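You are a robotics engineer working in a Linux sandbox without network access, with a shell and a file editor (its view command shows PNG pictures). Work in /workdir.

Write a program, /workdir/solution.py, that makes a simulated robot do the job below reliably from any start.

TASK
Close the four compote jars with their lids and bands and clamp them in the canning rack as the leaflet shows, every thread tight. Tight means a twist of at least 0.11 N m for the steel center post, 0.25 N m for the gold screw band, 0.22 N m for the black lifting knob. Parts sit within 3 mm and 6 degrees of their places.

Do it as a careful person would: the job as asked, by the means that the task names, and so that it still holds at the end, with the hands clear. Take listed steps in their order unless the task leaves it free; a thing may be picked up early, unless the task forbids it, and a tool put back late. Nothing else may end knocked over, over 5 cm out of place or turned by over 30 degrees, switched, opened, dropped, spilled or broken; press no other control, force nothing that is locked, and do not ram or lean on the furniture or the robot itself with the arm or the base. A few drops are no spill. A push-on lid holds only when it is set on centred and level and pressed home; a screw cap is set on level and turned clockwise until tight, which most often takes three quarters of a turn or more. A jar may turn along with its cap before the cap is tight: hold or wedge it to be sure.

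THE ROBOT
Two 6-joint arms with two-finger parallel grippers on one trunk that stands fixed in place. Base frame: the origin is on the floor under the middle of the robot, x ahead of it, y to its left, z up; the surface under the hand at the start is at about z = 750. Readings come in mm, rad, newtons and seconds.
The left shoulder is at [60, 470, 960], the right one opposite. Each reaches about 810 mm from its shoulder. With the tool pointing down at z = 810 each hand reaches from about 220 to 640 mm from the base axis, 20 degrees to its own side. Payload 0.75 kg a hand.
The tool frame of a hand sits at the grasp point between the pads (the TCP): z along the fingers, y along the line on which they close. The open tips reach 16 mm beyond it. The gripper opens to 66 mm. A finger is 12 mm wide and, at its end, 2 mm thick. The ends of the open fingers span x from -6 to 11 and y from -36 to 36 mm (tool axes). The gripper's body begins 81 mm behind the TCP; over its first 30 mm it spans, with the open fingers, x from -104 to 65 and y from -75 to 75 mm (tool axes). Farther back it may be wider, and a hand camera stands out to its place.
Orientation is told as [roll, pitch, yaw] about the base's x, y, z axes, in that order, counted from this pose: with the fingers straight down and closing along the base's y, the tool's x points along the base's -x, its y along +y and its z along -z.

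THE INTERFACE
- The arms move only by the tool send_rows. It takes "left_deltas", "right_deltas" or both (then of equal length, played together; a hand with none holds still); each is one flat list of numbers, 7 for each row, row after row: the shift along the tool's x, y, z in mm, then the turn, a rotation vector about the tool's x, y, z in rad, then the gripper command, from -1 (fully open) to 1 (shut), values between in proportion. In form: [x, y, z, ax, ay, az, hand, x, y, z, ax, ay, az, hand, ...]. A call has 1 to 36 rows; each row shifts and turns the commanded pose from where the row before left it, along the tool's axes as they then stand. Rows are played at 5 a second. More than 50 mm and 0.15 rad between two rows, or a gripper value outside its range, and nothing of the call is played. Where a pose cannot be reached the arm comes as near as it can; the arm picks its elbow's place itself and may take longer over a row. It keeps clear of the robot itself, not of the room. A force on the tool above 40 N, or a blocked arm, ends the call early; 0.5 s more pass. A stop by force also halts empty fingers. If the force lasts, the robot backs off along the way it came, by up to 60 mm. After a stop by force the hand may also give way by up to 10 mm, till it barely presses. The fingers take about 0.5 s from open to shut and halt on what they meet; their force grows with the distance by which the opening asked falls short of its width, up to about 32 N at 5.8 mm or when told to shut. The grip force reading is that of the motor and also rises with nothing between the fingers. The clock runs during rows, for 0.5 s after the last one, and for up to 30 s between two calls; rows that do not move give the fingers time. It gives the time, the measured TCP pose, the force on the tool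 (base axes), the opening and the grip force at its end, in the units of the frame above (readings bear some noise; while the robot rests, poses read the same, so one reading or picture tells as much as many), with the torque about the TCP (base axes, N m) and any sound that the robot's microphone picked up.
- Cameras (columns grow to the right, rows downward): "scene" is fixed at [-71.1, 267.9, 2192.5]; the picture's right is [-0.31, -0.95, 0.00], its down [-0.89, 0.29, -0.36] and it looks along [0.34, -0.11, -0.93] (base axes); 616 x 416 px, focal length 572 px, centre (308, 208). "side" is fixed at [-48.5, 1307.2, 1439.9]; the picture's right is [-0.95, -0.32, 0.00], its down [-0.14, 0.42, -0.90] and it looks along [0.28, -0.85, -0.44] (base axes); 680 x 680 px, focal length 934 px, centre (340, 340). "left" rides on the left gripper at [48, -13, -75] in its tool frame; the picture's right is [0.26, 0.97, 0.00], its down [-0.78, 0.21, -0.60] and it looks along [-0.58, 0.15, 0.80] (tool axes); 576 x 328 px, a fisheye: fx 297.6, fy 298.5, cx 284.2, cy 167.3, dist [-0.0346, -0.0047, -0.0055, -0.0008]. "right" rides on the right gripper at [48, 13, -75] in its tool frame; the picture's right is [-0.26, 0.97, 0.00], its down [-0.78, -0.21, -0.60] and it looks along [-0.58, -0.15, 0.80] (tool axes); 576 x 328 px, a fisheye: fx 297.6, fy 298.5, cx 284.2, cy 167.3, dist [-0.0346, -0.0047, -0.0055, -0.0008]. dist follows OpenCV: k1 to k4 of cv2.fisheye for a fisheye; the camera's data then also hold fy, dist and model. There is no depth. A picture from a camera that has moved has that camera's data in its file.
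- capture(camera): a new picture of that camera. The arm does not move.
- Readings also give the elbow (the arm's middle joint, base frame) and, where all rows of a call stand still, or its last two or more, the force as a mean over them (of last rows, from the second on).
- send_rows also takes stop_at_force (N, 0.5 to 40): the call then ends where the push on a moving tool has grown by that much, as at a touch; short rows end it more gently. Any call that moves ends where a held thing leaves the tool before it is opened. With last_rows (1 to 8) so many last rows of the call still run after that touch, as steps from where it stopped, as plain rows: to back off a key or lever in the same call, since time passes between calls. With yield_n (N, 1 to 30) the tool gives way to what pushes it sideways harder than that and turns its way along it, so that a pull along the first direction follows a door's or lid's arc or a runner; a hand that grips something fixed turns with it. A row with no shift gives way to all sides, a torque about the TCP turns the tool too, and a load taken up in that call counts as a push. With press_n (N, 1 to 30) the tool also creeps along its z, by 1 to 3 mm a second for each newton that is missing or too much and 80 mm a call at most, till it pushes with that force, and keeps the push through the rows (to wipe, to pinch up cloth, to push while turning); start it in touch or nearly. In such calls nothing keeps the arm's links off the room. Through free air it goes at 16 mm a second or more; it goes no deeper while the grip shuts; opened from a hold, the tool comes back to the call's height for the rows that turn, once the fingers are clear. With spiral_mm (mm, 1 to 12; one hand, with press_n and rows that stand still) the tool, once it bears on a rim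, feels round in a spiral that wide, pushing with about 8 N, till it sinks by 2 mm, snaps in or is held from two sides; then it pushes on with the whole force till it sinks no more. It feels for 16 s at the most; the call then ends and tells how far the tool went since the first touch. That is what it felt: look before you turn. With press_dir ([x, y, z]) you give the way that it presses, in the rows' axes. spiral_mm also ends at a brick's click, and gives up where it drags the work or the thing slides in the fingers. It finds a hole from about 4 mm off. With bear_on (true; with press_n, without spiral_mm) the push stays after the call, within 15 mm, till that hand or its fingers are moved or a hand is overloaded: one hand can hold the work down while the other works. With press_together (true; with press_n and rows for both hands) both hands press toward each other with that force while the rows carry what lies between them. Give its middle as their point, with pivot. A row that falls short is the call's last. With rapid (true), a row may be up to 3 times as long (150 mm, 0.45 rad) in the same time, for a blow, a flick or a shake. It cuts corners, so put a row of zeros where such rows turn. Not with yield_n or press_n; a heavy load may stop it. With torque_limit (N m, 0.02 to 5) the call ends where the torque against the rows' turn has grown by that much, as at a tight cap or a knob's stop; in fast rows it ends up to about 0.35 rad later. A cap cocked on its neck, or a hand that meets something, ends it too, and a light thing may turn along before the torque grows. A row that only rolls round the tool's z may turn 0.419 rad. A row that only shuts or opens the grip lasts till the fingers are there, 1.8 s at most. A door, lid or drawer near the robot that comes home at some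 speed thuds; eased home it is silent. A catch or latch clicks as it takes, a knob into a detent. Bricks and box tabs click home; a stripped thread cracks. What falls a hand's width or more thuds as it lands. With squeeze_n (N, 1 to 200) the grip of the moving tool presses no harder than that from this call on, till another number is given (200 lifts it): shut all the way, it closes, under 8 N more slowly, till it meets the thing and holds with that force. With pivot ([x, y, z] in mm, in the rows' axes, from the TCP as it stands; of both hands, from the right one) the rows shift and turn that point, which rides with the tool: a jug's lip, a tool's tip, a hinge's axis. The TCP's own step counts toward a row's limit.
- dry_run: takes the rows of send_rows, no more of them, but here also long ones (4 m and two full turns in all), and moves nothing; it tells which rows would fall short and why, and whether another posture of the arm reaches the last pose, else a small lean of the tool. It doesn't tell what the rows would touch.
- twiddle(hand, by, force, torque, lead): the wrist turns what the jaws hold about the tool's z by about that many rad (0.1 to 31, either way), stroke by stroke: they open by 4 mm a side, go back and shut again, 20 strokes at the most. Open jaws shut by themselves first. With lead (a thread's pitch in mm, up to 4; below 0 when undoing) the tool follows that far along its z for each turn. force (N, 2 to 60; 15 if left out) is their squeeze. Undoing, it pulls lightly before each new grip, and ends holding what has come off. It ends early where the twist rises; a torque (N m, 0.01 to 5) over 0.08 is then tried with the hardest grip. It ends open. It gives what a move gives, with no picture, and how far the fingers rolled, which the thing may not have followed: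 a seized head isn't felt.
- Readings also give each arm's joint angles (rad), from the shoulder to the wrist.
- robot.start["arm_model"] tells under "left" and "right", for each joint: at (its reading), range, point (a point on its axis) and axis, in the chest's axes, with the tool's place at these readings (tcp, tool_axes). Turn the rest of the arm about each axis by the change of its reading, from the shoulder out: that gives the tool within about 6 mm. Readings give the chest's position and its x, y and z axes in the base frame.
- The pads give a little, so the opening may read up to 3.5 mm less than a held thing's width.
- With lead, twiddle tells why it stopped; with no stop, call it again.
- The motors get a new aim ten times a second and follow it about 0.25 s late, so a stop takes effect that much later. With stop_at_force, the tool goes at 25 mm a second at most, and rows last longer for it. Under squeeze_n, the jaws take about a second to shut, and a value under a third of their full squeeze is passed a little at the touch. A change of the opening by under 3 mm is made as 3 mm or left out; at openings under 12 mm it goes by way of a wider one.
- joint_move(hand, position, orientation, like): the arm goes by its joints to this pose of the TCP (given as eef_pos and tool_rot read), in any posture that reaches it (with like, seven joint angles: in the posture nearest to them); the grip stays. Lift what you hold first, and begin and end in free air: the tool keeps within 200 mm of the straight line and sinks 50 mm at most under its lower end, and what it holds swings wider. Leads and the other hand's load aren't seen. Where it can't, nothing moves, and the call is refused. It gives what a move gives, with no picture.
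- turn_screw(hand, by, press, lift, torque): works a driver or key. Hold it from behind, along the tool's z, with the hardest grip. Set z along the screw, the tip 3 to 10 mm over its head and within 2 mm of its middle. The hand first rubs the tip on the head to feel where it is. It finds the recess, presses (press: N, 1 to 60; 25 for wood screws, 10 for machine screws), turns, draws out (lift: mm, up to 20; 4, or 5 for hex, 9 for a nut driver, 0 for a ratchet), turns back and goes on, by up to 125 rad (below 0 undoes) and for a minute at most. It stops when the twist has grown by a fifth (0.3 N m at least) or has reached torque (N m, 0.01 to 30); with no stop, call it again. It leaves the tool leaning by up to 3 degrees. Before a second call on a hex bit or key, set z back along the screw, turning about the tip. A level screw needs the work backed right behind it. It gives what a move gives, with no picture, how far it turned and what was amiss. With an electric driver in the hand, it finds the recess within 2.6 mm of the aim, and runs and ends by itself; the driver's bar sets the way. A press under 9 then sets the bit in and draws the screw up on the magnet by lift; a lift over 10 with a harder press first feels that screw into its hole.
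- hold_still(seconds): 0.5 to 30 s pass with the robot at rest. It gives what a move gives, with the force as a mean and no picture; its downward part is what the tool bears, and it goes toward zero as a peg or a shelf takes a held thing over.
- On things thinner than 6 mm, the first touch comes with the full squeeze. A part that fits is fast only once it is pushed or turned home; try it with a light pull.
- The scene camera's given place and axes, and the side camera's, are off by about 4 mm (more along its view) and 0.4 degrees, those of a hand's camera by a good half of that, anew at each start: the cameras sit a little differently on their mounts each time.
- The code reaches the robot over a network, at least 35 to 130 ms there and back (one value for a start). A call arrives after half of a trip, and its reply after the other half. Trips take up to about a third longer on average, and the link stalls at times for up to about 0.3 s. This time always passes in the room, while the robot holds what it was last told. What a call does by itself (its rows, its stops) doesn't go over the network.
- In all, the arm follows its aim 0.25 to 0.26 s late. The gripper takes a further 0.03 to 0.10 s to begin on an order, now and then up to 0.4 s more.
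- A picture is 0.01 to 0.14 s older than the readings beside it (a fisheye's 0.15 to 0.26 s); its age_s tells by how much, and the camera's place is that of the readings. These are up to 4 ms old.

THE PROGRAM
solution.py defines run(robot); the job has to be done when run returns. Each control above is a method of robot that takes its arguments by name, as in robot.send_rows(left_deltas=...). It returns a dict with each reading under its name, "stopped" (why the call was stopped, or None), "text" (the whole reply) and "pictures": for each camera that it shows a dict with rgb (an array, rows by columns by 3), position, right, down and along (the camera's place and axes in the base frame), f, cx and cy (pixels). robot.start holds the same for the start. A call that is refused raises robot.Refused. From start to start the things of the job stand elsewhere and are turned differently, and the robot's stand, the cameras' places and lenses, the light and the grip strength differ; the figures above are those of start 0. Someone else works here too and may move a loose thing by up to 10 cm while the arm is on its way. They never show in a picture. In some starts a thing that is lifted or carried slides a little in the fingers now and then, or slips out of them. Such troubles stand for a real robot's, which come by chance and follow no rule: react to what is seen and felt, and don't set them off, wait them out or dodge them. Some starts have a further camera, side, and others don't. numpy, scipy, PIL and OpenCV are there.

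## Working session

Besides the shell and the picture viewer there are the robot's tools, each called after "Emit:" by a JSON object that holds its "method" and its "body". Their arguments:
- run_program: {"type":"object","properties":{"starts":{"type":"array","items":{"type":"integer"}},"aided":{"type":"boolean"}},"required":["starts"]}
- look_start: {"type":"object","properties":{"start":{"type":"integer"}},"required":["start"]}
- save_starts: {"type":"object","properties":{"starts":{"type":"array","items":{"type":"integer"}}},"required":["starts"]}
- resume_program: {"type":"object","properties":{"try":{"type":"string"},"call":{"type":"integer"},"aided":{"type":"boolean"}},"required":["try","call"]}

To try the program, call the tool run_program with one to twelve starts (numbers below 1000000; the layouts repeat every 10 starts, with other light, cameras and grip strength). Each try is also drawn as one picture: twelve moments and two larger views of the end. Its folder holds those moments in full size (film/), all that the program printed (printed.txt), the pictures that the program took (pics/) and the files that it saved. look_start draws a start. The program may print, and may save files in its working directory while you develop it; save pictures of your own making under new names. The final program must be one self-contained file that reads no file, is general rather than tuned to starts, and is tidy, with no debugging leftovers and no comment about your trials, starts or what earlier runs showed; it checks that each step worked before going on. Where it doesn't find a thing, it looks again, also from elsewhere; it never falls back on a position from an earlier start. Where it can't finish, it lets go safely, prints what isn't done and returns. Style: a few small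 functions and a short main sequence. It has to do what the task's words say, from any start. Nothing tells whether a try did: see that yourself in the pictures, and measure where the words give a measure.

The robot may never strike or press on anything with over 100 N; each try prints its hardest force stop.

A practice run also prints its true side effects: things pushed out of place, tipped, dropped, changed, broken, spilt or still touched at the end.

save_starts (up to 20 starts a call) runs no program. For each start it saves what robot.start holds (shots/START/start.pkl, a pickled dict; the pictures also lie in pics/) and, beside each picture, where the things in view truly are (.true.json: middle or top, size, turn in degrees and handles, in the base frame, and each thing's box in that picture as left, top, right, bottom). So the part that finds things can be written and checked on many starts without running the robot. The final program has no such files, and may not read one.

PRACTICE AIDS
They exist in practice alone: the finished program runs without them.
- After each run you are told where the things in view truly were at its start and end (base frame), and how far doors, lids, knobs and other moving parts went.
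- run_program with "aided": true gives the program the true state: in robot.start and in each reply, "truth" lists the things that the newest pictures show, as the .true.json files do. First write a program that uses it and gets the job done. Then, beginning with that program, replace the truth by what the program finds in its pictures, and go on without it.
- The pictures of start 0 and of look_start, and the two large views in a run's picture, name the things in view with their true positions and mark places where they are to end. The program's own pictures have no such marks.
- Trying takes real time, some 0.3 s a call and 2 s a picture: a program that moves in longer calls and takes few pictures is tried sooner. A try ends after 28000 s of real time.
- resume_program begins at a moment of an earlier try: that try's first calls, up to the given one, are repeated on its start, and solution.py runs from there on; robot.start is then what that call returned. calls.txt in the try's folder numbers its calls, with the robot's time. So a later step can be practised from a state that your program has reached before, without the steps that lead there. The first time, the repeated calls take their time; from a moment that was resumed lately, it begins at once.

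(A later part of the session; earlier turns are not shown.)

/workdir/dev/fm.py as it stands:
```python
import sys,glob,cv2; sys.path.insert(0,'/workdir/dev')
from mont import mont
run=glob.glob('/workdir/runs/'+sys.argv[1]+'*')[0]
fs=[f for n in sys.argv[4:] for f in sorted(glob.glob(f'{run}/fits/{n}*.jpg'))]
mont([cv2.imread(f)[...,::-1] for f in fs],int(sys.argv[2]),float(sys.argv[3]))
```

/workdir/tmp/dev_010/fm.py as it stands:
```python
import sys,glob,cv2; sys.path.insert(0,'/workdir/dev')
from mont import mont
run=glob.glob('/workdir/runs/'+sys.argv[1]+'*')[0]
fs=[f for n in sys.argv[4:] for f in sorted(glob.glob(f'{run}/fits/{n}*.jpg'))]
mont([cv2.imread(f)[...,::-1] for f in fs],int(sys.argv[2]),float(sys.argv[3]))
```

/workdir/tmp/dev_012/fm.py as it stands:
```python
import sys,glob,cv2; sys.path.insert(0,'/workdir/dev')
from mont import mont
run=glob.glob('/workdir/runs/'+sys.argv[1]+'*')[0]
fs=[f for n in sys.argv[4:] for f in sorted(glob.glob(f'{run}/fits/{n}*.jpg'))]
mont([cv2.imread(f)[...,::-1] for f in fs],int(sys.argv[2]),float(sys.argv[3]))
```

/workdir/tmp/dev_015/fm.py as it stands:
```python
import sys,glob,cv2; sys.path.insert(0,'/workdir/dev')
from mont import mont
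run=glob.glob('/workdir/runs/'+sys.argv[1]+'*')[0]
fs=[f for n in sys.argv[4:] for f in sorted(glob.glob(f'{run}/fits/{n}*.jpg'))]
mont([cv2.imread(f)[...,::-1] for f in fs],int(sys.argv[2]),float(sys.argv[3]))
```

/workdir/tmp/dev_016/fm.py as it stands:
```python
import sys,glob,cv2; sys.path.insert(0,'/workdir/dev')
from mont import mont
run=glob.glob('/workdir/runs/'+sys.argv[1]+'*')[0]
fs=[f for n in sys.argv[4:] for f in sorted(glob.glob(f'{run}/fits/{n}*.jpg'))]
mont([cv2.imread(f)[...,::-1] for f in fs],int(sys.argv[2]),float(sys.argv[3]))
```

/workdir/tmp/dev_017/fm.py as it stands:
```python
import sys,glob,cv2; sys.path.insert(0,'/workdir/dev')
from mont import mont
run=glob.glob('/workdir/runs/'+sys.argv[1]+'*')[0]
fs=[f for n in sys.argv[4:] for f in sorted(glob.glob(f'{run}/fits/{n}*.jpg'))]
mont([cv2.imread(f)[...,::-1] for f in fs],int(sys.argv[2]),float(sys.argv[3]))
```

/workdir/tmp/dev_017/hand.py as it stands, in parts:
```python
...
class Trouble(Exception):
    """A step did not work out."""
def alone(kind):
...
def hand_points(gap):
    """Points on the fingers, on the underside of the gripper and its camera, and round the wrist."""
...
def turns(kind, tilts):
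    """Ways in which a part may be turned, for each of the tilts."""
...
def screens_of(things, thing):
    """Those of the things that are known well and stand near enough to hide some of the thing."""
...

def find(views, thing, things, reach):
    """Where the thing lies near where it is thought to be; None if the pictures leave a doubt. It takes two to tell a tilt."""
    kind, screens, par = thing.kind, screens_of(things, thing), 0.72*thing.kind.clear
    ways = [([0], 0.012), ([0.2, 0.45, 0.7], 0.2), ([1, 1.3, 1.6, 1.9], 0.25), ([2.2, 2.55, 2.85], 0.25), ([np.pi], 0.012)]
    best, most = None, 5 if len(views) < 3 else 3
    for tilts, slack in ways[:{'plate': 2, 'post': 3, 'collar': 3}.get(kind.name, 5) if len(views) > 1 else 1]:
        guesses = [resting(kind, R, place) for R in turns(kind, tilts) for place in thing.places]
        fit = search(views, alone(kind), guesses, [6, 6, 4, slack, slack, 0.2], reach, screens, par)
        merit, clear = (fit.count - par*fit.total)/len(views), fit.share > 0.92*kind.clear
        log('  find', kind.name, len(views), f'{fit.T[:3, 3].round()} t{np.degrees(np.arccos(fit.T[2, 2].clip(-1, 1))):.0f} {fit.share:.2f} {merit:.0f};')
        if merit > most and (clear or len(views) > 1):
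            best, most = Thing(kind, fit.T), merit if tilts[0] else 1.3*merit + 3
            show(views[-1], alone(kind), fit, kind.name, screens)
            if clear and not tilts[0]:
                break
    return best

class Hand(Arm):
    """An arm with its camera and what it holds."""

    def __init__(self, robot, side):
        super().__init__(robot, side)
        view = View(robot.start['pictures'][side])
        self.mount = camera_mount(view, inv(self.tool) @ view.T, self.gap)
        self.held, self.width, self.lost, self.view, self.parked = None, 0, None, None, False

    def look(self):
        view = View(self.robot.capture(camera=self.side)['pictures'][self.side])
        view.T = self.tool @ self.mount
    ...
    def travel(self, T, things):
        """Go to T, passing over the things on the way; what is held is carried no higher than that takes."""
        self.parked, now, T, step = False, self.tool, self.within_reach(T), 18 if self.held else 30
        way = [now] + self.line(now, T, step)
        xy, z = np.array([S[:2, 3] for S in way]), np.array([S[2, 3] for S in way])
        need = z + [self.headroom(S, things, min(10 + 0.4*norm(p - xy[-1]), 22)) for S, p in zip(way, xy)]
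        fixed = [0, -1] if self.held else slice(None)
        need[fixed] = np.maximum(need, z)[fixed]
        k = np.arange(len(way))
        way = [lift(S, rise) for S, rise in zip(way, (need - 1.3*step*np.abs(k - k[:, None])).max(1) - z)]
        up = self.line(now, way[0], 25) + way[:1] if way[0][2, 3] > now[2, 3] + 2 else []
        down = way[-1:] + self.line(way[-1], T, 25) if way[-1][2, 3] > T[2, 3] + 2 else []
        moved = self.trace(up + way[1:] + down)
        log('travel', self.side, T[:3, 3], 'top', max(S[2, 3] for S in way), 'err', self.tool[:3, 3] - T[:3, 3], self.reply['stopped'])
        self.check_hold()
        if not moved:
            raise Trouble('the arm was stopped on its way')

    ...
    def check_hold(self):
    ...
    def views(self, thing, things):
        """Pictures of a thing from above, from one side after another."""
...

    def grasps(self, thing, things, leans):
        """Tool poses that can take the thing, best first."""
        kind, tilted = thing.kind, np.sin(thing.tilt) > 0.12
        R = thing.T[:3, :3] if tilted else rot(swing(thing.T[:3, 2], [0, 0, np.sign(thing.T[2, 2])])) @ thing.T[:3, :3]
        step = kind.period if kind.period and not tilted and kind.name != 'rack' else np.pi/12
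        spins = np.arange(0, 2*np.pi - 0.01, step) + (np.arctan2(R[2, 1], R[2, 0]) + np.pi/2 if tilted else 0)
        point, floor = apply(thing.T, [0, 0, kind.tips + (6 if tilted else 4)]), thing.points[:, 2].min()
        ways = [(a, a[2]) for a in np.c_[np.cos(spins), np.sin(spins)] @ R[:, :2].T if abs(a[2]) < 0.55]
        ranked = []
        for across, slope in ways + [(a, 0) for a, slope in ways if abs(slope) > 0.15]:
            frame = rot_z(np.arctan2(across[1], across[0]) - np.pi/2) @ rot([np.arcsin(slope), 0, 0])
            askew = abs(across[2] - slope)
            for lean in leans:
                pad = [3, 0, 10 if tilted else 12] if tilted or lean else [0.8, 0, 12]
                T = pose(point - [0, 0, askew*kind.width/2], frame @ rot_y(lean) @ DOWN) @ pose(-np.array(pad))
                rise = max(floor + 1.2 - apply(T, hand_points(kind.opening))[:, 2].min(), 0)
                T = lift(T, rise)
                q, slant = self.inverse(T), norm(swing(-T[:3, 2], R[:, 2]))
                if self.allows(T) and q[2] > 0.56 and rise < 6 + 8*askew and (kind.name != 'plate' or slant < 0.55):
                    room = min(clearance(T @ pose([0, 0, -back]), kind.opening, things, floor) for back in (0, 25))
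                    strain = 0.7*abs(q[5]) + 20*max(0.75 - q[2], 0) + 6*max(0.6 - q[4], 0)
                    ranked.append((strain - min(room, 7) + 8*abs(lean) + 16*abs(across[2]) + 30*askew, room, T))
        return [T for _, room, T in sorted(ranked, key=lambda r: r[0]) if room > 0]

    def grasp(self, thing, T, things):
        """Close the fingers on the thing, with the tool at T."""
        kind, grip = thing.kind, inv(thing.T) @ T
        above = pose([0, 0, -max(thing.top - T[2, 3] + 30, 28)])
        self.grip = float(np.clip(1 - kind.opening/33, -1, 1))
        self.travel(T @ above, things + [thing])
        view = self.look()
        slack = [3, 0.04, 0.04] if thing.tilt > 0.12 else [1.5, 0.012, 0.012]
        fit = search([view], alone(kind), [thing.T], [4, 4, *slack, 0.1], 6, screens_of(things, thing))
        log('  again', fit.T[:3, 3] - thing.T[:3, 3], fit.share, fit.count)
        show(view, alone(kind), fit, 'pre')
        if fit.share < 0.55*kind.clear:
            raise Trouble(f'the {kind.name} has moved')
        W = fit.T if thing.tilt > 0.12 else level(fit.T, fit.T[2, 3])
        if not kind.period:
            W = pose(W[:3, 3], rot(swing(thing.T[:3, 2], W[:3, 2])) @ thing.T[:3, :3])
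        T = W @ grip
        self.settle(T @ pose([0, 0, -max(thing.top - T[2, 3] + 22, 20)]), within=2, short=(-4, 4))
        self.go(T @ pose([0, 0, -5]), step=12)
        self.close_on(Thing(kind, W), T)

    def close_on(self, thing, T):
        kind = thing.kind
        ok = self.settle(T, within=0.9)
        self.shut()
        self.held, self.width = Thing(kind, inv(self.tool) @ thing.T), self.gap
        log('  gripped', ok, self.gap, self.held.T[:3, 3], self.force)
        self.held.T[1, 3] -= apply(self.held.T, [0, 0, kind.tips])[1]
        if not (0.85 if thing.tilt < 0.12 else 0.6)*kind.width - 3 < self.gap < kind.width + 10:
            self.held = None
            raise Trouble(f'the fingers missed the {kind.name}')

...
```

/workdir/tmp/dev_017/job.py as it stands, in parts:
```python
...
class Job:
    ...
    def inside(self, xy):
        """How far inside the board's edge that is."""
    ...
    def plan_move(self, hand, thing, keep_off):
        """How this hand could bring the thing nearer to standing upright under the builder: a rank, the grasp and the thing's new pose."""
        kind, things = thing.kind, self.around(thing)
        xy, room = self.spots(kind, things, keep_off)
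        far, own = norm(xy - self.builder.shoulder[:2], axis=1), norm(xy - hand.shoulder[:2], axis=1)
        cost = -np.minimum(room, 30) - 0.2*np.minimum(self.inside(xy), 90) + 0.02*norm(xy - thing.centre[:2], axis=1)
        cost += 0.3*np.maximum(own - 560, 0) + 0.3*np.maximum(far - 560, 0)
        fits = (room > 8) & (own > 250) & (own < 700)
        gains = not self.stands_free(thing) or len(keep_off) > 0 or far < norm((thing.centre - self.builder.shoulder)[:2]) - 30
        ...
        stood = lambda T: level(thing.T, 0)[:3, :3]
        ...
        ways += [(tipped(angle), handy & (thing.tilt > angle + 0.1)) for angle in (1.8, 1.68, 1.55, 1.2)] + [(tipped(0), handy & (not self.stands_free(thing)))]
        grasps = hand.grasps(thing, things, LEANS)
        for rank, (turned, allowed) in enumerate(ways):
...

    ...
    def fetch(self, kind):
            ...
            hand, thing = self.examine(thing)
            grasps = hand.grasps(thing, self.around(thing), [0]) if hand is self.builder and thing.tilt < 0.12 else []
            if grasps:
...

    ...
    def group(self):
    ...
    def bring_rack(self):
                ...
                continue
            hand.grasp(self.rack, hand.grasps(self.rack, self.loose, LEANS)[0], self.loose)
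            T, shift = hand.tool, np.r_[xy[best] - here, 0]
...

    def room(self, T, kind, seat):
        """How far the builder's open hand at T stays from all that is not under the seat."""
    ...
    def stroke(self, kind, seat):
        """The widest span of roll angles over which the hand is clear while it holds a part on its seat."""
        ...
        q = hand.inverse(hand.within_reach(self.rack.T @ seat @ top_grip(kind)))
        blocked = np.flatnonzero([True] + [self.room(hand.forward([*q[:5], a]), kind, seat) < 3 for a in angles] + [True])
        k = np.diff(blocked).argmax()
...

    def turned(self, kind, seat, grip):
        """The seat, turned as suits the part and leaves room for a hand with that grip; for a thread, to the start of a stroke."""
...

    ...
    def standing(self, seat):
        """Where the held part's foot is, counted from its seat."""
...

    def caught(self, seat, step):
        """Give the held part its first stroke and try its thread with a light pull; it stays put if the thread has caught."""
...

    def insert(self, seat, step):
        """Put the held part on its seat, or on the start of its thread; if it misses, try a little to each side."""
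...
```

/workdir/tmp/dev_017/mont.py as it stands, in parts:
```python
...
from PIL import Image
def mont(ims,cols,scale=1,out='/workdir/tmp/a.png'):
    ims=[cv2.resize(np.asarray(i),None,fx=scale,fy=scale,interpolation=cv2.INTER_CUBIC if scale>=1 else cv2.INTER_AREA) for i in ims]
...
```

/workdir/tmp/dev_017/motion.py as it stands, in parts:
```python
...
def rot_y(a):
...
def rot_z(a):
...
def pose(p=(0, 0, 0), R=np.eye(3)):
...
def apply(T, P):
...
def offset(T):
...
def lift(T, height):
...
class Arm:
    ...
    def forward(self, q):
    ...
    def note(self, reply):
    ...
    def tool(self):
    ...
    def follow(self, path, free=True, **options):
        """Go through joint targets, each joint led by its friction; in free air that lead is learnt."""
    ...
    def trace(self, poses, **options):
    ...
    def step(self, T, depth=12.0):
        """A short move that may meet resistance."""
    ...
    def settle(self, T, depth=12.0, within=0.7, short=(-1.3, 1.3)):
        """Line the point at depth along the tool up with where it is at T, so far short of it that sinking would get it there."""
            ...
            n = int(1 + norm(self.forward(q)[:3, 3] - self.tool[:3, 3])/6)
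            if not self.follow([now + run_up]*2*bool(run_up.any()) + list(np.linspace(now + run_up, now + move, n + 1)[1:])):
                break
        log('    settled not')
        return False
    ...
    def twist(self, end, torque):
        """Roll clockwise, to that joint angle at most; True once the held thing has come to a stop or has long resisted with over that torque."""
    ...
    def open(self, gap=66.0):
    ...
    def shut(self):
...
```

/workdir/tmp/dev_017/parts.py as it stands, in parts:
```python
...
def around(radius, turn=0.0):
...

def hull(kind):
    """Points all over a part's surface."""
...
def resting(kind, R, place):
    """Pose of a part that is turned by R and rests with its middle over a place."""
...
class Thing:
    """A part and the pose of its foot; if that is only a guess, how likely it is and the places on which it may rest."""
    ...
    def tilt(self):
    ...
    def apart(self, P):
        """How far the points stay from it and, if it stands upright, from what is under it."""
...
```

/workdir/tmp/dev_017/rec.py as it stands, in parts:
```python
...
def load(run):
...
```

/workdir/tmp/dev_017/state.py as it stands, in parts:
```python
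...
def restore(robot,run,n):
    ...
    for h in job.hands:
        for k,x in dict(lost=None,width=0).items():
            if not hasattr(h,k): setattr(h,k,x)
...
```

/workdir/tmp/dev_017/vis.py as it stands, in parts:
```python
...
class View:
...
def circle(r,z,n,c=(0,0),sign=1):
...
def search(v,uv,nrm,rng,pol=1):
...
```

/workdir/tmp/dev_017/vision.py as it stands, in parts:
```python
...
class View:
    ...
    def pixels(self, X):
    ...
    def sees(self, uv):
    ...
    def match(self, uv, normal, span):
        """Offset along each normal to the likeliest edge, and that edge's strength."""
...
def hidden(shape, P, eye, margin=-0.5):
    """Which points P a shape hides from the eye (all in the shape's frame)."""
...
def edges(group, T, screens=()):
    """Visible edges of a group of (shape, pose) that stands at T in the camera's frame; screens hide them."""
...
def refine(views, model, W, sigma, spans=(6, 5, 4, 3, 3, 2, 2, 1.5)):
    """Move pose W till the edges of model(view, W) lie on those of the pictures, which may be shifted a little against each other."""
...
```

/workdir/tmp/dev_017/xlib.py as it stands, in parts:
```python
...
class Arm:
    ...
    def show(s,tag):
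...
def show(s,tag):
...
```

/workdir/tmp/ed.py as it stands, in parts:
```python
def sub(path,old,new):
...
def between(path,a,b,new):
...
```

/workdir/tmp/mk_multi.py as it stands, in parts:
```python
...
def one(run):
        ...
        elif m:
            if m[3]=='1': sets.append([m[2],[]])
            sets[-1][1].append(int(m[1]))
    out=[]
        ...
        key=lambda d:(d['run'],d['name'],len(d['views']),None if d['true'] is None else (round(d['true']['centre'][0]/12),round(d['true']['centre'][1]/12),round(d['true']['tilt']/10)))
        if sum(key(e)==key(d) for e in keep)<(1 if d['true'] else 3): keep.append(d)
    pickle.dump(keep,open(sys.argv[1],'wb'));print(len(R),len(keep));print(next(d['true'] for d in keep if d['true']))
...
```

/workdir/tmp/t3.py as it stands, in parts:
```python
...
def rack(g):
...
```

```bash
cd /workdir; cat > tmp/t74.py <<'E'
import sys; sys.path.insert(0,'/workdir/dev')
from views import *
import hand as H
from multiprocessing import Pool
cv2.setNumThreads(1)
D=pickle.load(open('tmp/jars.pkl','rb'));K=KINDS['jar']
FLIP=pose([0,0,50.6],rot([np.pi,0,0]))
def vs(d):
    out=[]
    for q in d['views']: v=View(q['pic']);v.T=q['T'];v.free=q['free'];out.append(v)
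    return out
def truepose(n):
    d=D[n];V=vs(d);t=np.radians(d['true']['tilt']);c=np.array(d['true']['centre'])
    t=0 if t<.1 else np.pi if t>3 else t
    g=[resting(K,R,np.r_[c[:2],0]) for R in turns(K,[t])];g=[pose([0,0,c[2]-apply(W,[0,0,31])[2]])@W for W in g]
    s=.012 if t in(0,np.pi) else .1
    W=search(V,alone(K),g,[6,6,2,s,s,.2],16,(),.43).T
    if 1.2<t<1.9:
        off=np.array([7,1,0]) if '80' in d['run'] else 0
        W=min((W,W@FLIP),key=lambda W:norm(apply(W,[0,0,31])-c-off))
    return W
if __name__=='__main__':
    for d,W in zip(D,Pool(2).map(truepose,range(len(D)))): d['W']=W
    pickle.dump(D,open('tmp/jars.pkl','wb'))
    for n,d in enumerate(D):
        e=apply(d['W'],[0,0,31])-d['true']['centre']
        if 10<d['true']['tilt']<170 or norm(e)>11: print(n,d['run'],d['i'],d['true']['tilt'],e.round(1))
E
time OMP_NUM_THREADS=1 python3 tmp/t74.py
```

```text
8 016_start71 293 114 [ 5.2 -0.8 -0.5]
31 016_start75 261 90 [-6.1 -2.6 -1.1]
35 016_start75 347 90 [-5.6 -1.4 -0.5]
41 016_start72 255 64 [-3.  -2.  -1.7]
42 016_start72 283 28 [-3.6 -2.4 -1. ]
77 017_start80 206 90 [10.1  2.7  0.4]
78 017_start80 225 90 [7.7 0.5 1.9]
81 017_start80 411 90 [7.9 0.1 1.7]
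97 017_start80 711 90 [7.9 0.3 1.5]
98 017_start80 720 90 [7.7 0.3 1.6]
100 017_start80 775 90 [7.9 0.2 1.2]
real	0m28.657s
user	0m49.661s
sys	0m1.754s
```

```bash
cd /workdir; cat > tmp/t75.py <<'E'
import sys; sys.path.insert(0,'/workdir/dev'); sys.path.insert(0,'/workdir/tmp')
from t74 import *; from mont import mont
ims=[]
for n,k in ((31,0),(35,1),(78,0),(81,0),(81,1),(1,0),(80,0),(32,0)):
    d=D[n];v=vs(d)[k];W=refine([v],lambda view,W:edges(alone(K),inv(view.T)@W),d['W'],[2,2,2,.03,.03,.05]).T;T=inv(v.T)@W
    c=v.pixels(apply(T,[0,0,35])).round().astype(int);s=3.2
    im=cv2.getRectSubPix((255*(v.rgb/255.)**.7).astype(np.uint8),(121,121),tuple(map(float,c)));im=cv2.resize(im,None,fx=s,fy=s,interpolation=cv2.INTER_CUBIC)
    P,_=edges([([Solid([(22,48.5),(21,48.6),(21,62),(18.5,62),(18.5,58)])]+K.shape,np.eye(4))],T)
    for q in v.pixels(apply(T,P))[::2]: cv2.circle(im,tuple(np.round((q-c+60.5)*s-.5).astype(int).tolist()),1,(0,255,0),-1)
    ims.append(im[::-1,::-1])
mont(ims,4,1)
E
OMP_NUM_THREADS=1 python3 tmp/t75.py
```

```text
(no output)
```

View /workdir/tmp/a.png

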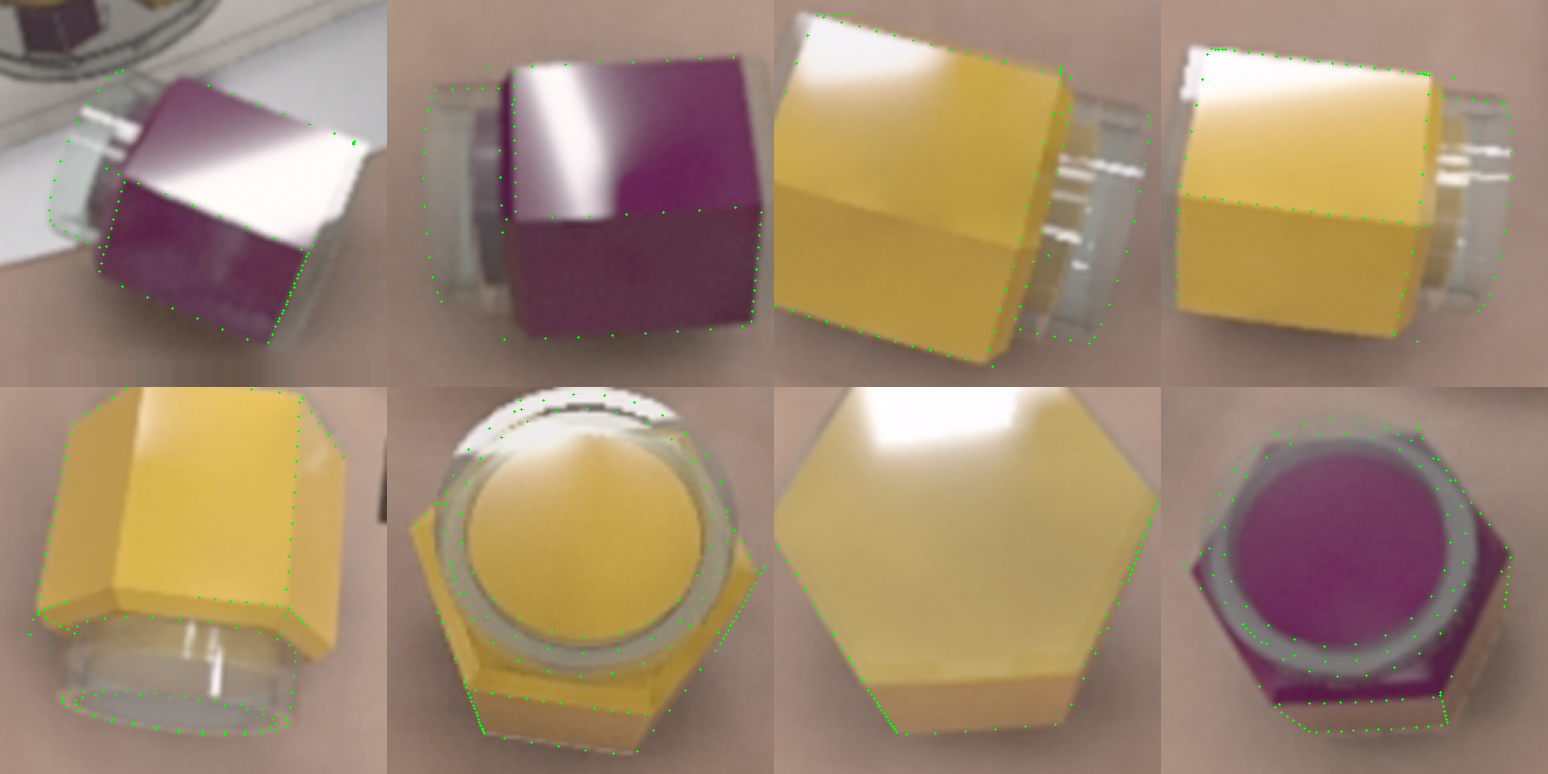

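```bash
cd /workdir; cat > tmp/t76.py <<'E'
import sys; sys.path.insert(0,'/workdir/dev'); sys.path.insert(0,'/workdir/tmp')
from t74 import *
PARTS=dict(fill=[Solid([(17.7,49),(17.7,55),(0,55)])],glass=[Solid([(20.7,49),(20.7,62),(0,62)])],cham=[Solid([(25,45.6),(22,48.6),(0,48.7)],6)])
def score(V,T,sh):
    s=n=0
    for view in V:
        S=inv(view.T)@T;P,Dd=edges([(sh,np.eye(4))],S)
        k=~hidden(K.shape[:1],P,inv(S)[:3,3]) ; P,Dd=P[k],Dd[k]
        uv,nr=view.trace(apply(S,P),Dd@S[:3,:3].T);k=view.sees(uv)
        if k.any(): miss,w=view.match(uv[k],nr[k],1.5);s+=w.sum();n+=k.sum()
    return s,n
def one(n):
    d=D[n];V=vs(d);out=[]
    for W in (d['W'],d['W']@FLIP):
        f=refine(V,lambda view,W:edges(alone(K),inv(view.T)@W),W,[3,3,3,.03,.03,.05])
        out.append([(f.count-.43*f.total)/len(V)]+[x for sh in PARTS.values() for x in score(V,f.T,sh)])
    return out
if __name__=='__main__':
    R=np.array(Pool(2).map(one,range(len(D))));pickle.dump(R,open('tmp/r76.pkl','wb'))
    fm=lambda r:f'{r[0]:4.0f} '+' '.join(f'{r[i]/max(r[i+1],1):.2f}/{r[i+1]:3.0f}' for i in (1,3,5))
    t=np.array([d['true']['tilt'] for d in D]);key=(R[:,0,1]-.15*R[:,0,2]+R[:,0,3]-.15*R[:,0,4])-(R[:,1,1]-.15*R[:,1,2]+R[:,1,3]-.15*R[:,1,4])
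    for name,sel in (('up',t<10),('mid',(t>=10)&(t<170)),('down',t>=170)):
        idx=np.flatnonzero(sel);print(name)
        for n in idx[np.argsort(key[idx])][:11 if name=='mid' else 6]: print(n,D[n]['run'][-2:],D[n]['i'],t[n],len(D[n]['views']),'|',fm(R[n,0]),'|',fm(R[n,1]),'|',key[n].round(1))
E
time OMP_NUM_THREADS=1 python3 tmp/t76.py
```

```text
up
121 77 310 0 1 |   26 0.38/ 52 0.10/ 62 0.27/ 60 |   29 0.00/  0 0.00/  0 0.00/  0 | 9.1
103 44 243 0 1 |   38 0.49/ 52 0.11/ 62 0.31/ 60 |   31 0.00/  0 0.00/  0 0.00/  0 | 15.5
61 74 245 0 1 |   19 0.55/ 52 0.08/ 62 0.32/ 60 |   28 0.00/  0 0.00/  0 0.00/  0 | 16.1
130 79 391 0 1 |   53 0.51/ 52 0.12/ 62 0.42/ 60 |   46 0.00/  0 0.00/  0 0.00/  0 | 16.7
59 74 216 0 1 |   51 0.51/ 52 0.12/ 62 0.38/ 60 |   32 0.00/  0 0.00/  0 0.00/  0 | 17.0
142 83 146 0 1 |   49 0.50/ 52 0.13/ 62 0.34/ 60 |   40 0.00/  0 0.00/  0 0.00/  0 | 17.2
mid
8 71 293 114 2 |   50 0.69/ 41 0.42/ 35 0.63/ 30 |   25 0.17/104 0.23/ 95 0.33/120 | 21.1
81 80 411 90 2 |   42 0.16/ 79 0.26/ 95 0.32/ 80 |   45 0.07/ 46 0.04/ 64 0.01/ 30 | 22.1
78 80 225 90 2 |   31 0.20/ 78 0.31/ 95 0.38/ 90 |   31 0.08/ 43 0.13/ 62 0.00/ 30 | 23.7
35 75 347 90 2 |   43 0.25/ 79 0.24/ 51 0.41/ 80 |   39 0.06/ 49 0.04/ 64 0.09/ 30 | 24.1
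100 80 775 90 2 |   40 0.18/ 70 0.35/ 82 0.40/ 83 |   33 0.13/ 48 0.07/ 63 0.14/ 40 | 24.7
97 80 711 90 2 |   44 0.17/ 79 0.27/ 95 0.35/ 80 |   45 0.02/ 47 0.06/ 64 0.12/ 30 | 24.9
98 80 720 90 2 |   42 0.17/ 79 0.32/ 95 0.41/ 90 |   45 0.11/ 47 0.03/ 64 0.06/ 30 | 27.1
31 75 261 90 2 |   26 0.46/ 50 0.26/ 65 0.55/ 40 |   17 0.16/ 78 0.08/ 85 0.31/120 | 27.7
77 80 206 90 2 |   57 0.60/ 34 0.24/ 58 0.63/ 30 |   31 0.07/ 79 0.03/ 75 0.21/102 | 36.6
41 72 255 64 2 |   43 0.60/ 79 0.44/ 95 0.45/ 90 |   41 0.28/ 50 0.13/ 63 0.41/ 50 | 57.8
42 72 283 28 2 |   52 0.58/104 0.29/124 0.59/120 |   49 0.00/  0 0.16/ 14 0.00/  0 | 61.6
down
19 71 596 180 1 |   56 0.00/  0 0.00/  0 0.00/  0 |   33 0.05/ 52 0.12/ 62 0.08/ 60 | 7.2
15 71 491 180 1 |   59 0.00/  0 0.00/  0 0.00/  0 |   33 0.04/ 52 0.12/ 62 0.10/ 60 | 7.8
94 80 647 180 1 |   54 0.00/  0 0.00/  0 0.00/  0 |   28 0.05/ 52 0.10/ 62 0.09/ 60 | 8.5
91 80 604 180 1 |   58 0.00/  0 0.00/  0 0.00/  0 |   33 0.04/ 52 0.10/ 62 0.05/ 60 | 9.1
16 71 520 180 1 |   53 0.00/  0 0.00/  0 0.00/  0 |   31 0.04/ 52 0.09/ 62 0.08/ 60 | 9.3
21 71 631 180 1 |   51 0.00/  0 0.00/  0 0.00/  0 |   27 0.05/ 52 0.08/ 62 0.05/ 60 | 9.8
real	0m6.661s
user	0m11.837s
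sys	0m0.307s
```

```bash
cd /workdir; f(){ awk -v a=$2 -v b=$3 '{n=substr($1,2)+0} n>=a && n<=b' runs/$1/log.txt | cut -c1-150 | grep -v "survey\| rack \[" ; }; f 017_start76 500 505; f 017_start83 214 219; grep -h "held back" runs/017*/log.txt; f 017_start44 95 150 | grep -v "settled\|  find"; f 017_start83 940 952
```

```text
[500] travel left [140.0 710.0 1020.0] top 1020.00 err [-3.83 -0.54 4.17] None
[502] travel right [597.7 -112.8 842.3] top 1015.86 err [-4.53 2.54 -1.80] None
[503]   find band 1 [622. -95. 763.] t0 0.96 57;
[503]   FIND band [622. -95. 773.] t0 TRUE [623.0, -98.0, 772.0] t 0 
[503] move aside band right 1 [621.9 -94.7 772.7] to [427.7 -54.5 762.0] tilt 0.37 new 0.00 tool [0.43 0.25 -0.87]
[504]     held back [-18.5 2.12 -21.3 -0.00 -0.04 -0.00]
[504] travel right [606.6 -103.6 809.1] top 840.50 err [3.04 0.69 -5.79] None
[504]   print the arm was stopped on its way: trying again
[504] !!! the arm was stopped on its way
[214] travel left [622.8 254.3 884.0] top 1025.95 err [-1.22 -6.14 3.26] None
[215]   find jar 1 [651. 252. 750.] t0 0.71 54;
[215]   FIND jar [651. 252. 781.] t0 TRUE [655.0, 251.0, 781.0] t 0 
[216] travel left [616.8 237.4 884.0] top 887.26 err [1.50 3.71 -6.15] None
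[217]   find jar 2 [651. 252. 750.] t0 0.75 60;
[217]   FIND jar [651. 252. 781.] t0 TRUE [655.0, 251.0, 781.0] t 0 
[217] move aside jar left 0 [651.4 252.2 780.7] to [511.1 268.9 762.0] tilt 0.21 new 0.00 tool [0.26 0.04 -0.97]
[218]     held back [-14.2 -2.06 -25.8 0.03 -0.05 -0.01]
[218] travel left [639.2 250.5 840.2] top 877.85 err [-1.15 0.16 -11.1] None
[218]   print the arm was stopped on its way: trying again
[218] !!! the arm was stopped on its way
[374]     held back [16.2 -0.15 20.9 0.01 0.07 -0.00]
[500]     held back [17.7 -3.34 18.9 0.04 0.06 -0.04]
[530]     held back [14.5 -2.52 14.7 0.04 0.04 -0.06]
[563]     held back [13.6 -6.78 16.2 0.05 0.05 -0.04]
[504]     held back [-18.5 2.12 -21.3 -0.00 -0.04 -0.00]
[731]     held back [-5.40 1.58 -2.79 0.01 -0.02 -0.08]
[848]     held back [-7.70 6.71 4.20 -0.00 -0.02 -0.08]
[218]     held back [-14.2 -2.06 -25.8 0.03 -0.05 -0.01]
[1027]     held back [-0.68 -25.0 -29.5 0.06 -0.00 -0.02]
[96] travel right [140.0 -710.0 1020.0] top 1020.00 err [-2.00 3.07 3.54] None
[96] calibrated [0.28 0.29 -0.33 0.96 2.82 3.48 0.21 -0.09 0.16 0.97 -0.27 3.45] [513.9 -15.3 0.01 465.8 -141.9 0.05] rms 0.59 mount [45.9 12.6 -76.3]
[96] === fit post t=254
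[98] travel right [373.0 -73.2 918.0] top 1022.50 err [-1.72 -0.18 0.37] None
[99]   FIND post [374. -77. 810.] t0 TRUE [378.0, -80.0, 810.0] t 0 
[100] travel right [374.7 -76.6 887.9] top 918.37 err [0.49 4.92 4.01] None
[101]   again [-0.15 0.36 0.09] 0.59 85
[105]   gripped True 17.50 [0.30 0.41 49.2] [-0.90 -0.20 4.40]
[106] travel right [465.4 -141.7 858.4] top 865.52 err [0.72 -0.18 3.09] None
[106]   print the post is not held as it should be: trying again
[106] !!! the post is not held as it should be
[107] travel right [461.2 -283.0 833.2] top 865.52 err [-0.72 0.85 -2.19] None
[107]   print the post has slipped out
[112] travel right [140.0 -710.0 1020.0] top 1020.00 err [-1.64 4.29 0.83] None
[113] lost post [460.8 -282.5 829.8] [ 464. -279.  821.]0.81 [ 461. -282.  810.]0.00 [ 440. -253.  821.]0.77 [ 524. -208.  821.]0.57 [ 546. -182.  821
[114] travel right [464.2 -279.1 929.0] top 1020.83 err [-0.65 0.66 1.25] None
[115]   FIND post None TRUE [468.0, -285.0, 771.0] t 90 WRONG
[116] travel right [472.3 -295.2 929.0] top 930.25 err [-0.39 1.36 0.40] None
[117]   FIND post [ 461. -286.  798.] t66 TRUE [468.0, -285.0, 771.0] t 90 WRONG
[117] move aside post right 0 [460.6 -285.8 798.1] to [461.5 -271.3 762.0] tilt 65.54 new 0.00 tool [-0.08 0.10 -0.99]
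[118] travel right [462.6 -288.1 850.2] top 929.40 err [6.15 0.30 3.43] None
[119]   again [1.69 5.68 -0.93] 0.22 24
[119]   print the post has moved: trying again
[119] !!! the post has moved
[123] travel right [140.0 -710.0 1020.0] top 1020.00 err [-1.34 4.35 3.91] None
[124] lost post [460.6 -285.8 798.1] [ 462. -277.  821.]0.80 [ 461. -286.  810.]0.00 [ 438. -251.  821.]0.73 [ 524. -208.  821.]0.56 [ 546. -182.  821
[125] travel right [462.2 -277.2 929.0] top 1023.91 err [-0.92 -0.67 0.01] None
[126]   FIND post None TRUE [468.0, -285.0, 771.0] t 90 WRONG
[127] travel right [470.4 -293.2 929.0] top 929.01 err [-0.04 3.39 -0.07] None
[128]   FIND post [ 469. -279.  780.] t89 TRUE [468.0, -285.0, 771.0] t 90 
[128] move aside post right 0 [469.2 -279.3 779.8] to [461.5 -271.3 762.0] tilt 89.36 new 0.00 tool [-0.35 0.36 -0.87]
[129] travel right [480.6 -290.9 815.8] top 928.93 err [3.60 -1.34 2.35] None
[130]   again [-4.53 -4.90 7.54] 0.52 58
[137]   gripped True 0.00 [36.9 -1.79 33.8] [-2.00 -0.40 0.20]
[137]   print the fingers missed the post: trying again
[137] !!! the fingers missed the post
[141] travel right [140.0 -710.0 1020.0] top 1020.00 err [-1.26 3.14 2.94] None
[142] lost post [469.2 -279.3 779.8] [ 462. -277.  821.]0.79 [ 469. -279.  810.]0.00 [ 438. -251.  821.]0.72 [ 524. -208.  821.]0.59 [ 546. -182.  821
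[143] travel right [462.2 -277.2 929.0] top 1022.94 err [-2.35 0.96 0.54] None
[144]   FIND post None TRUE [468.0, -285.0, 771.0] t 90 WRONG
[145] travel right [470.4 -293.2 929.0] top 929.54 err [-0.37 0.86 -0.18] None
[146]   FIND post [ 460. -286.  802.] t62 TRUE [468.0, -285.0, 771.0] t 90 WRONG
[146] move aside post right 0 [459.8 -286.1 802.1] to [461.5 -271.3 762.0] tilt 62.46 new 0.00 tool [0.00 0.00 -1.00]
[147] travel right [457.2 -283.0 856.9] top 928.82 err [3.05 0.11 1.52] None
[148]   again [6.92 0.36 1.18] 0.23 26
[148]   print the post has moved: trying again
[148] !!! the post has moved
[940] travel left [254.6 134.8 834.5] top 1026.54 err [1.74 -0.36 1.57] None
[941]   find collar 1 [252. 138. 763.] t0 0.32 -14;
[941]   FIND collar None TRUE [258.0, 136.0, 762.0] t 49 WRONG
[942] travel left [239.3 125.3 834.5] top 836.07 err [0.16 -1.81 0.73] None
[943]   find collar 2 [254. 135. 759.] t0 0.25 -18;
[943]   find collar 2 [260. 134. 757.] t47 0.80 16;
[943]   find collar 2 [250. 135. 766.] t130 0.88 17;
[943]   FIND collar [255. 134. 762.] t130 TRUE [258.0, 136.0, 762.0] t 49 WRONG
[943] move aside collar left 3 [255.0 134.4 761.6] to [411.7 266.8 769.6] tilt 129.75 new 44.48 tool [-0.46 0.40 -0.79]
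[944] travel left [281.6 112.4 795.8] top 859.04 err [-3.39 0.32 0.02] None
[945]   again [-0.93 0.95 -1.11] 0.69 36
[946]     settled 1
[949]     settled not
[951]   gripped False 0.00 [12.7 -2.11 22.7] [-0.80 -0.20 2.60]
[951]   print the fingers missed the collar: trying again
[951] !!! the fingers missed the collar
```

```bash
cd /workdir; awk '{n=substr($1,2)+0} n>=115 && n<=190' runs/017_start44/log.txt | grep -i "find\|move aside\|gripped\|!!!" | cut -c1-120; python3 dev/fm.py 017_start44 3 0.45 0115 0117 0119 0128 0130 0146
```

```text
[115]   find post 1 [ 459. -235.  773.] t0 0.13 -29;
[115]   FIND post None TRUE [468.0, -285.0, 771.0] t 90 WRONG
[117]   find post 2 [ 430. -263.  763.] t0 0.23 -17;
[117]   find post 2 [ 434. -255.  779.] t44 0.44 5;
[117]   find post 2 [ 433. -252.  778.] t66 0.51 15;
[117]   FIND post [ 461. -286.  798.] t66 TRUE [468.0, -285.0, 771.0] t 90 WRONG
[117] move aside post right 0 [460.6 -285.8 798.1] to [461.5 -271.3 762.0] tilt 65.54 new 0.00 tool [-0.08 0.10 -0.99]
[119] !!! the post has moved
[126]   find post 1 [ 504. -241.  784.] t0 0.24 -19;
[126]   FIND post None TRUE [468.0, -285.0, 771.0] t 90 WRONG
[128]   find post 2 [ 427. -267.  784.] t0 0.19 -20;
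[128]   find post 2 [ 434. -255.  777.] t42 0.45 7;
[128]   find post 2 [ 435. -245.  779.] t89 0.46 8;
[128]   FIND post [ 469. -279.  780.] t89 TRUE [468.0, -285.0, 771.0] t 90 
[128] move aside post right 0 [469.2 -279.3 779.8] to [461.5 -271.3 762.0] tilt 89.36 new 0.00 tool [-0.35 0.36 -0.87]
[137]   gripped True 0.00 [36.9 -1.79 33.8] [-2.00 -0.40 0.20]
[137] !!! the fingers missed the post
[144]   find post 1 [ 463. -321.  772.] t0 0.28 -17;
[144]   FIND post None TRUE [468.0, -285.0, 771.0] t 90 WRONG
[146]   find post 2 [ 427. -263.  763.] t0 0.15 -25;
[146]   find post 2 [ 433. -253.  771.] t51 0.44 5;
[146]   find post 2 [ 432. -254.  780.] t62 0.50 15;
[146]   FIND post [ 460. -286.  802.] t62 TRUE [468.0, -285.0, 771.0] t 90 WRONG
[146] move aside post right 0 [459.8 -286.1 802.1] to [461.5 -271.3 762.0] tilt 62.46 new 0.00 tool [0.00 0.00 -1.00]
[148] !!! the post has moved
[155]   find post 1 [ 461. -319.  773.] t0 0.23 -24;
[155]   FIND post None TRUE [468.0, -285.0, 771.0] t 90 WRONG
[157]   find post 2 [ 430. -263.  771.] t0 0.20 -18;
[157]   find post 2 [ 434. -255.  777.] t42 0.42 3;
[157]   find post 2 [ 432. -248.  775.] t89 0.81 52;
[157]   FIND post [ 466. -282.  776.] t89 TRUE [468.0, -285.0, 771.0] t 90 
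[157] move aside post right 0 [465.8 -282.0 776.0] to [461.5 -271.3 762.0] tilt 89.12 new 0.00 tool [-0.35 0.36 -0.87]
[164]   gripped True 19.90 [36.6 0.93 29.6] [0.60 -0.30 4.90]
[173]   find post 1 [ 460. -273.  763.] t0 0.69 42;
[173]   FIND post [ 460. -274.  811.] t0 TRUE [463.0, -277.0, 810.0] t 0 
[177]   find post 1 [ 460. -273.  762.] t0 0.77 44;
[177]   FIND post [ 461. -273.  810.] t0 TRUE [463.0, -277.0, 810.0] t 0 
[183]   gripped True 17.50 [0.47 -0.49 49.3] [0.10 0.00 4.30]
```

View /workdir/tmp/a.png

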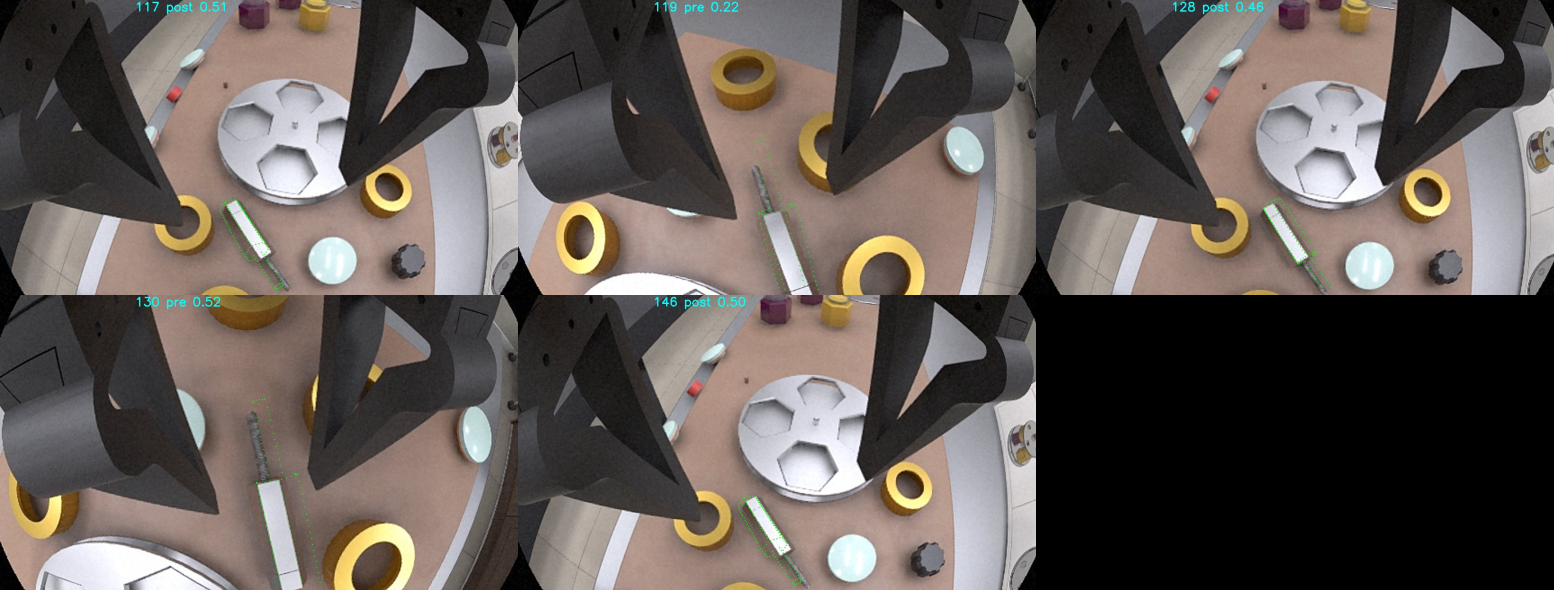

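```bash
cd /workdir; cat > tmp/e70.py <<'E'
import sys; sys.path.insert(0,'/workdir/tmp')
from ed import *
sub(m,"""            if not self.follow([now + run_up]*2*bool(run_up.any()) + list(np.linspace(now + run_up, now + move, n + 1)[1:])):
                break
""","""            path = [now + run_up]*2*bool(run_up.any()) + list(np.linspace(now + run_up, now + move, n + 1)[1:])
            if not self.follow(path) or norm(self.force) > 22:
                break
""")
sub(p,"""def hull(kind):""","""JAR_NECK = [[Solid([(25, 45.6), (22, 48.6), (0, 48.7)], 6)]] + [[Solid([(r, 49), (r, z), (0, z)])] for r, z in ((17.7, 55), (20.7, 62))]

def hull(kind):""")
between(h,"def find(views","class Hand",'''def neck_shows(views, T):
    """How well the pictures bear out a jar's neck, which alone tells its two ends apart."""
    score = 0
    for view in views:
        for shape in JAR_NECK:
            S = inv(view.T) @ T
            P, D = edges([(shape, np.eye(4))], S)
            uv, normal = view.trace(apply(S, P), D @ S[:3, :3].T)
            keep = view.sees(uv) & ~hidden(KINDS['jar'].shape[:1], P, inv(S)[:3, 3])
            score += np.sum(view.match(uv, normal, 1.5)[1] - 0.17, where=keep)
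    return score

def right_end_up(views, kind, T):
    """The pose, turned over if a jar's neck is at the other end or a collar, whose ends are alike, counts as upside down."""
    over = T @ pose([0, 0, 50.6 if kind.name == 'jar' else kind.height], rot_y(np.pi))
    if kind.name == 'jar':
        return max(T, over, key=lambda W: neck_shows(views, W))
    return over if kind.name == 'collar' and T[2, 2] < 0 else T

def find(views, thing, things, reach):
    """Where the thing lies near where it is thought to be; None if the pictures leave a doubt. It takes two to tell a tilt."""
    kind, screens, par = thing.kind, screens_of(things, thing), 0.72*thing.kind.clear
    flat, free = [6, 6, 4, 0.012, 0.012, 0.2], [6, 6, 4, 0.25, 0.25, 0.2]
    ways = [([0], flat), ([0.2, 0.45, 0.7], [6, 6, 4, 0.2, 0.2, 0.2]), ([1, 1.3, 1.6, 1.9], free), ([2.2, 2.55, 2.85], free), ([np.pi], flat)]
    ways = ways[:{'plate': 2, 'post': 3, 'collar': 3}.get(kind.name, 5)] + [([np.pi/2], [3, 6, 6, 0.13, 0.02, 0.03])]*(kind.height > 50)
    best, most = None, 5 if len(views) < 3 else 3
    for tilts, sigma in ways if len(views) > 1 else ways[:1]:
        guesses = [resting(kind, R, place) for R in turns(kind, tilts) for place in thing.places]
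        fit = search(views, alone(kind), guesses, sigma, reach, screens, par)
        merit, clear = (fit.count - par*fit.total)/len(views), fit.share > 0.92*kind.clear
        log('  find', kind.name, len(views), f'{fit.T[:3, 3].round()} t{np.degrees(np.arccos(fit.T[2, 2].clip(-1, 1))):.0f} {fit.share:.2f} {merit:.0f};')
        if merit > most and (clear or len(views) > 1):
            best, most = Thing(kind, right_end_up(views, kind, fit.T)), merit if tilts[0] else 1.3*merit + 3
            show(views[-1], alone(kind), fit, kind.name, screens)
            if clear and not tilts[0]:
                break
    return best

''')
sub(h,"""        self.held, self.width, self.lost, self.view, self.parked = None, 0, None, None, False

    def look(self):
        view =""","""        self.held, self.width, self.lost, self.view, self.parked, self.tried = None, 0, None, None, False, []

    def look(self):
        \"\"\"Take a picture, once the arm has come to rest.\"\"\"
        self.note(self.robot.hold_still(seconds=0.5))
        self.check_hold()
        view =""")
sub(h,"moved = self.trace(up + way[1:] + down)","moved = self.trace(up + way[1:] + down, rest=3)")
sub(h,'''    def grasps(self, thing, things, leans):
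        """Tool poses that can take the thing, best first."""''','''    def grasps(self, thing, things, leans, inside):
        """Tool poses that can take the thing, best first; inside tells where the board is, whose edge may be in the way."""''')
sub(h,"""                rise = max(floor + 1.2 - apply(T, hand_points(kind.opening))[:, 2].min(), 0)
                T = lift(T, rise)
""","""                P = apply(T, hand_points(kind.opening))
                rise, edge = max(floor + 1.2 - P[:, 2].min(), 0), np.max(BOARD + 1.2 - P[:, 2], where=inside(P[:, :2]) > -1, initial=0)
                T = lift(T, max(rise, edge) if edge < 5.5 else rise)
""")
sub(h,"""                    ranked.append((strain - min(room, 7) + 8*abs(lean) + 16*abs(across[2]) + 30*askew, room, T))""",
"""                    risk = min(edge, 9) - min(room, 7) + 6*sum(norm(S[:3] - T[:3], axis=0) @ [20, 20, 20, 1] < 15 for S in self.tried)
                    ranked.append((strain + risk + 8*abs(lean) + 16*abs(across[2]) + 30*askew, room, T))""")
sub(h,"""        kind, grip = thing.kind, inv(thing.T) @ T
""","""        kind, grip = thing.kind, inv(thing.T) @ T
        self.tried.append(T)
""")
sub(h,"""        ok = self.settle(T, within=0.9)
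        self.shut()
""","""        if not self.settle(T, within=0.9) and norm(self.tool[:3, 3] - T[:3, 3]) > 8:
            raise Trouble(f'something keeps the fingers from the {kind.name}')
        miss = self.tool[:3, 3] - T[:3, 3]
        self.shut()
""")
sub(h,"log('  gripped', ok, self.gap,","log('  gripped', miss, self.gap,")
sub(j,"grasps = hand.grasps(thing, things, LEANS)","grasps = hand.grasps(thing, things, LEANS, self.inside)")
sub(j,"hand.grasps(thing, self.around(thing), [0]) if","hand.grasps(thing, self.around(thing), [0], self.inside) if")
sub(j,"hand.grasps(self.rack, self.loose, LEANS)[0]","hand.grasps(self.rack, self.loose, LEANS, self.inside)[0]")
between(j,'''        blocked = np.flatnonzero([True]''',"    def turned",'''        room = np.array([self.room(hand.forward([*q[:5], a]), kind, seat) for a in angles])
        blocked = np.flatnonzero(np.r_[True, room < 3, True])
        k = np.diff(blocked).argmax()
        return angles[blocked[k] + np.minimum(room[blocked[k]:][:8], 6.5).argmax()], angles[blocked[k + 1] - 2]

''')
between(j,"    def caught","    def insert",'''    def deck_height(self):
        """How high the middle of the rack's deck is, even if the rack hangs from the held part."""
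        hand, guesses = self.builder, [self.rack.T @ pose(R=rot_z(a)) for a in np.arange(-0.3, 0.31, 0.06)]
        fit = search([hand.look()], self.group(), guesses, [3, 3, 4, 0.05, 0.05, 0.1], 15, [(hand.held.kind.shape, hand.tool @ hand.held.T)])
        log('  deck', offset(inv(self.rack.T) @ fit.T)*[1, 1, 1, 57, 57, 57], fit.share, fit.count)
        show(hand.view, self.group(), fit, 'deck')
        return apply(fit.T, [0, 0, DECK])[2]

    def caught(self, seat, step):
        """Give the held part its first stroke and a light pull; if its thread has caught, it stays put or takes the rack along."""
        hand = self.builder
        if not step.twist or hand.held.kind.name == 'band':
            return True
        hand.twist(self.stroke(hand.held.kind, seat)[1], step.twist)
        deck, was = self.deck_height(), hand.tool
        hand.step(lift(was, 8))
        rise = hand.tool[2, 3] - was[2, 3]
        log('  pull', rise, self.standing(seat), hand.force)
        if rise > 3:
            rise -= self.deck_height() - deck
            log('  of which apart', rise)
            if rise < 2.5:
                hand.step(was)
        return rise < 2.5

''')
sub(j,"        if rise > 3:\n","        if rise > 2.5:\n")
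E
python3 tmp/e70.py; sed -i 's/dict(lost=None,width=0)/dict(lost=None,width=0,tried=[])/' dev/state.py
sed -i "s/old=re.match.*/old=None/; s/            if m\[3\]=='1': sets.append(\[m\[2\],\[\]\])/            if m[3]=='1': sets.append([m[2],[]])/; s/            sets\[-1\]\[1\].append(int(m\[1\]))/            if int(m[1]) not in sets[-1][1]: sets[-1][1].append(int(m[1]))/" tmp/mk_multi.py
time OMP_NUM_THREADS=1 python3 tmp/mk_multi.py tmp/multi17.pkl 017_start{44,49,76,77,78,79,80,82,83}
```

```text
78 64
{'name': 'steel center post', 'centre': [468.0, -285.0, 771.0], 'size': [21.0, 18.0, 96.0], 'yaw': 44.0, 'tilt': 90, 'foot_top_z': [762.0, 780.0]}
Counter({('jar', True): 19, ('lid', True): 17, ('plate', True): 10, ('band', True): 8, ('collar', True): 3, ('collar', False): 3, ('knob', True): 2, ('post', True): 1, ('jar', False): 1})
real	0m5.110s
user	0m5.193s
sys	0m2.289s
```

```bash
cd /workdir; sed -i "s/if sum(key(e)==key(d) for e in keep)<(1 if d\['true'\] else 3)/if sum(key(e)==key(d) for e in keep)<(4 if d['name']=='post' else 1)/" tmp/mk_multi.py; OMP_NUM_THREADS=1 python3 tmp/mk_multi.py tmp/multi17.pkl 017_start{44,49,76,77,78,79,80,82,83} | head -1; time OMP_NUM_THREADS=1 python3 tmp/t62.py post jar collar
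```

```text
78 65
84 False jar 80 135 3 None [363 484 763] t0 0.59 18; [363 479 815] t168 0.37 -5; 26
ok 45 of 46 mean time 9.4
real	3m45.478s
user	7m14.962s
sys	0m0.682s
```

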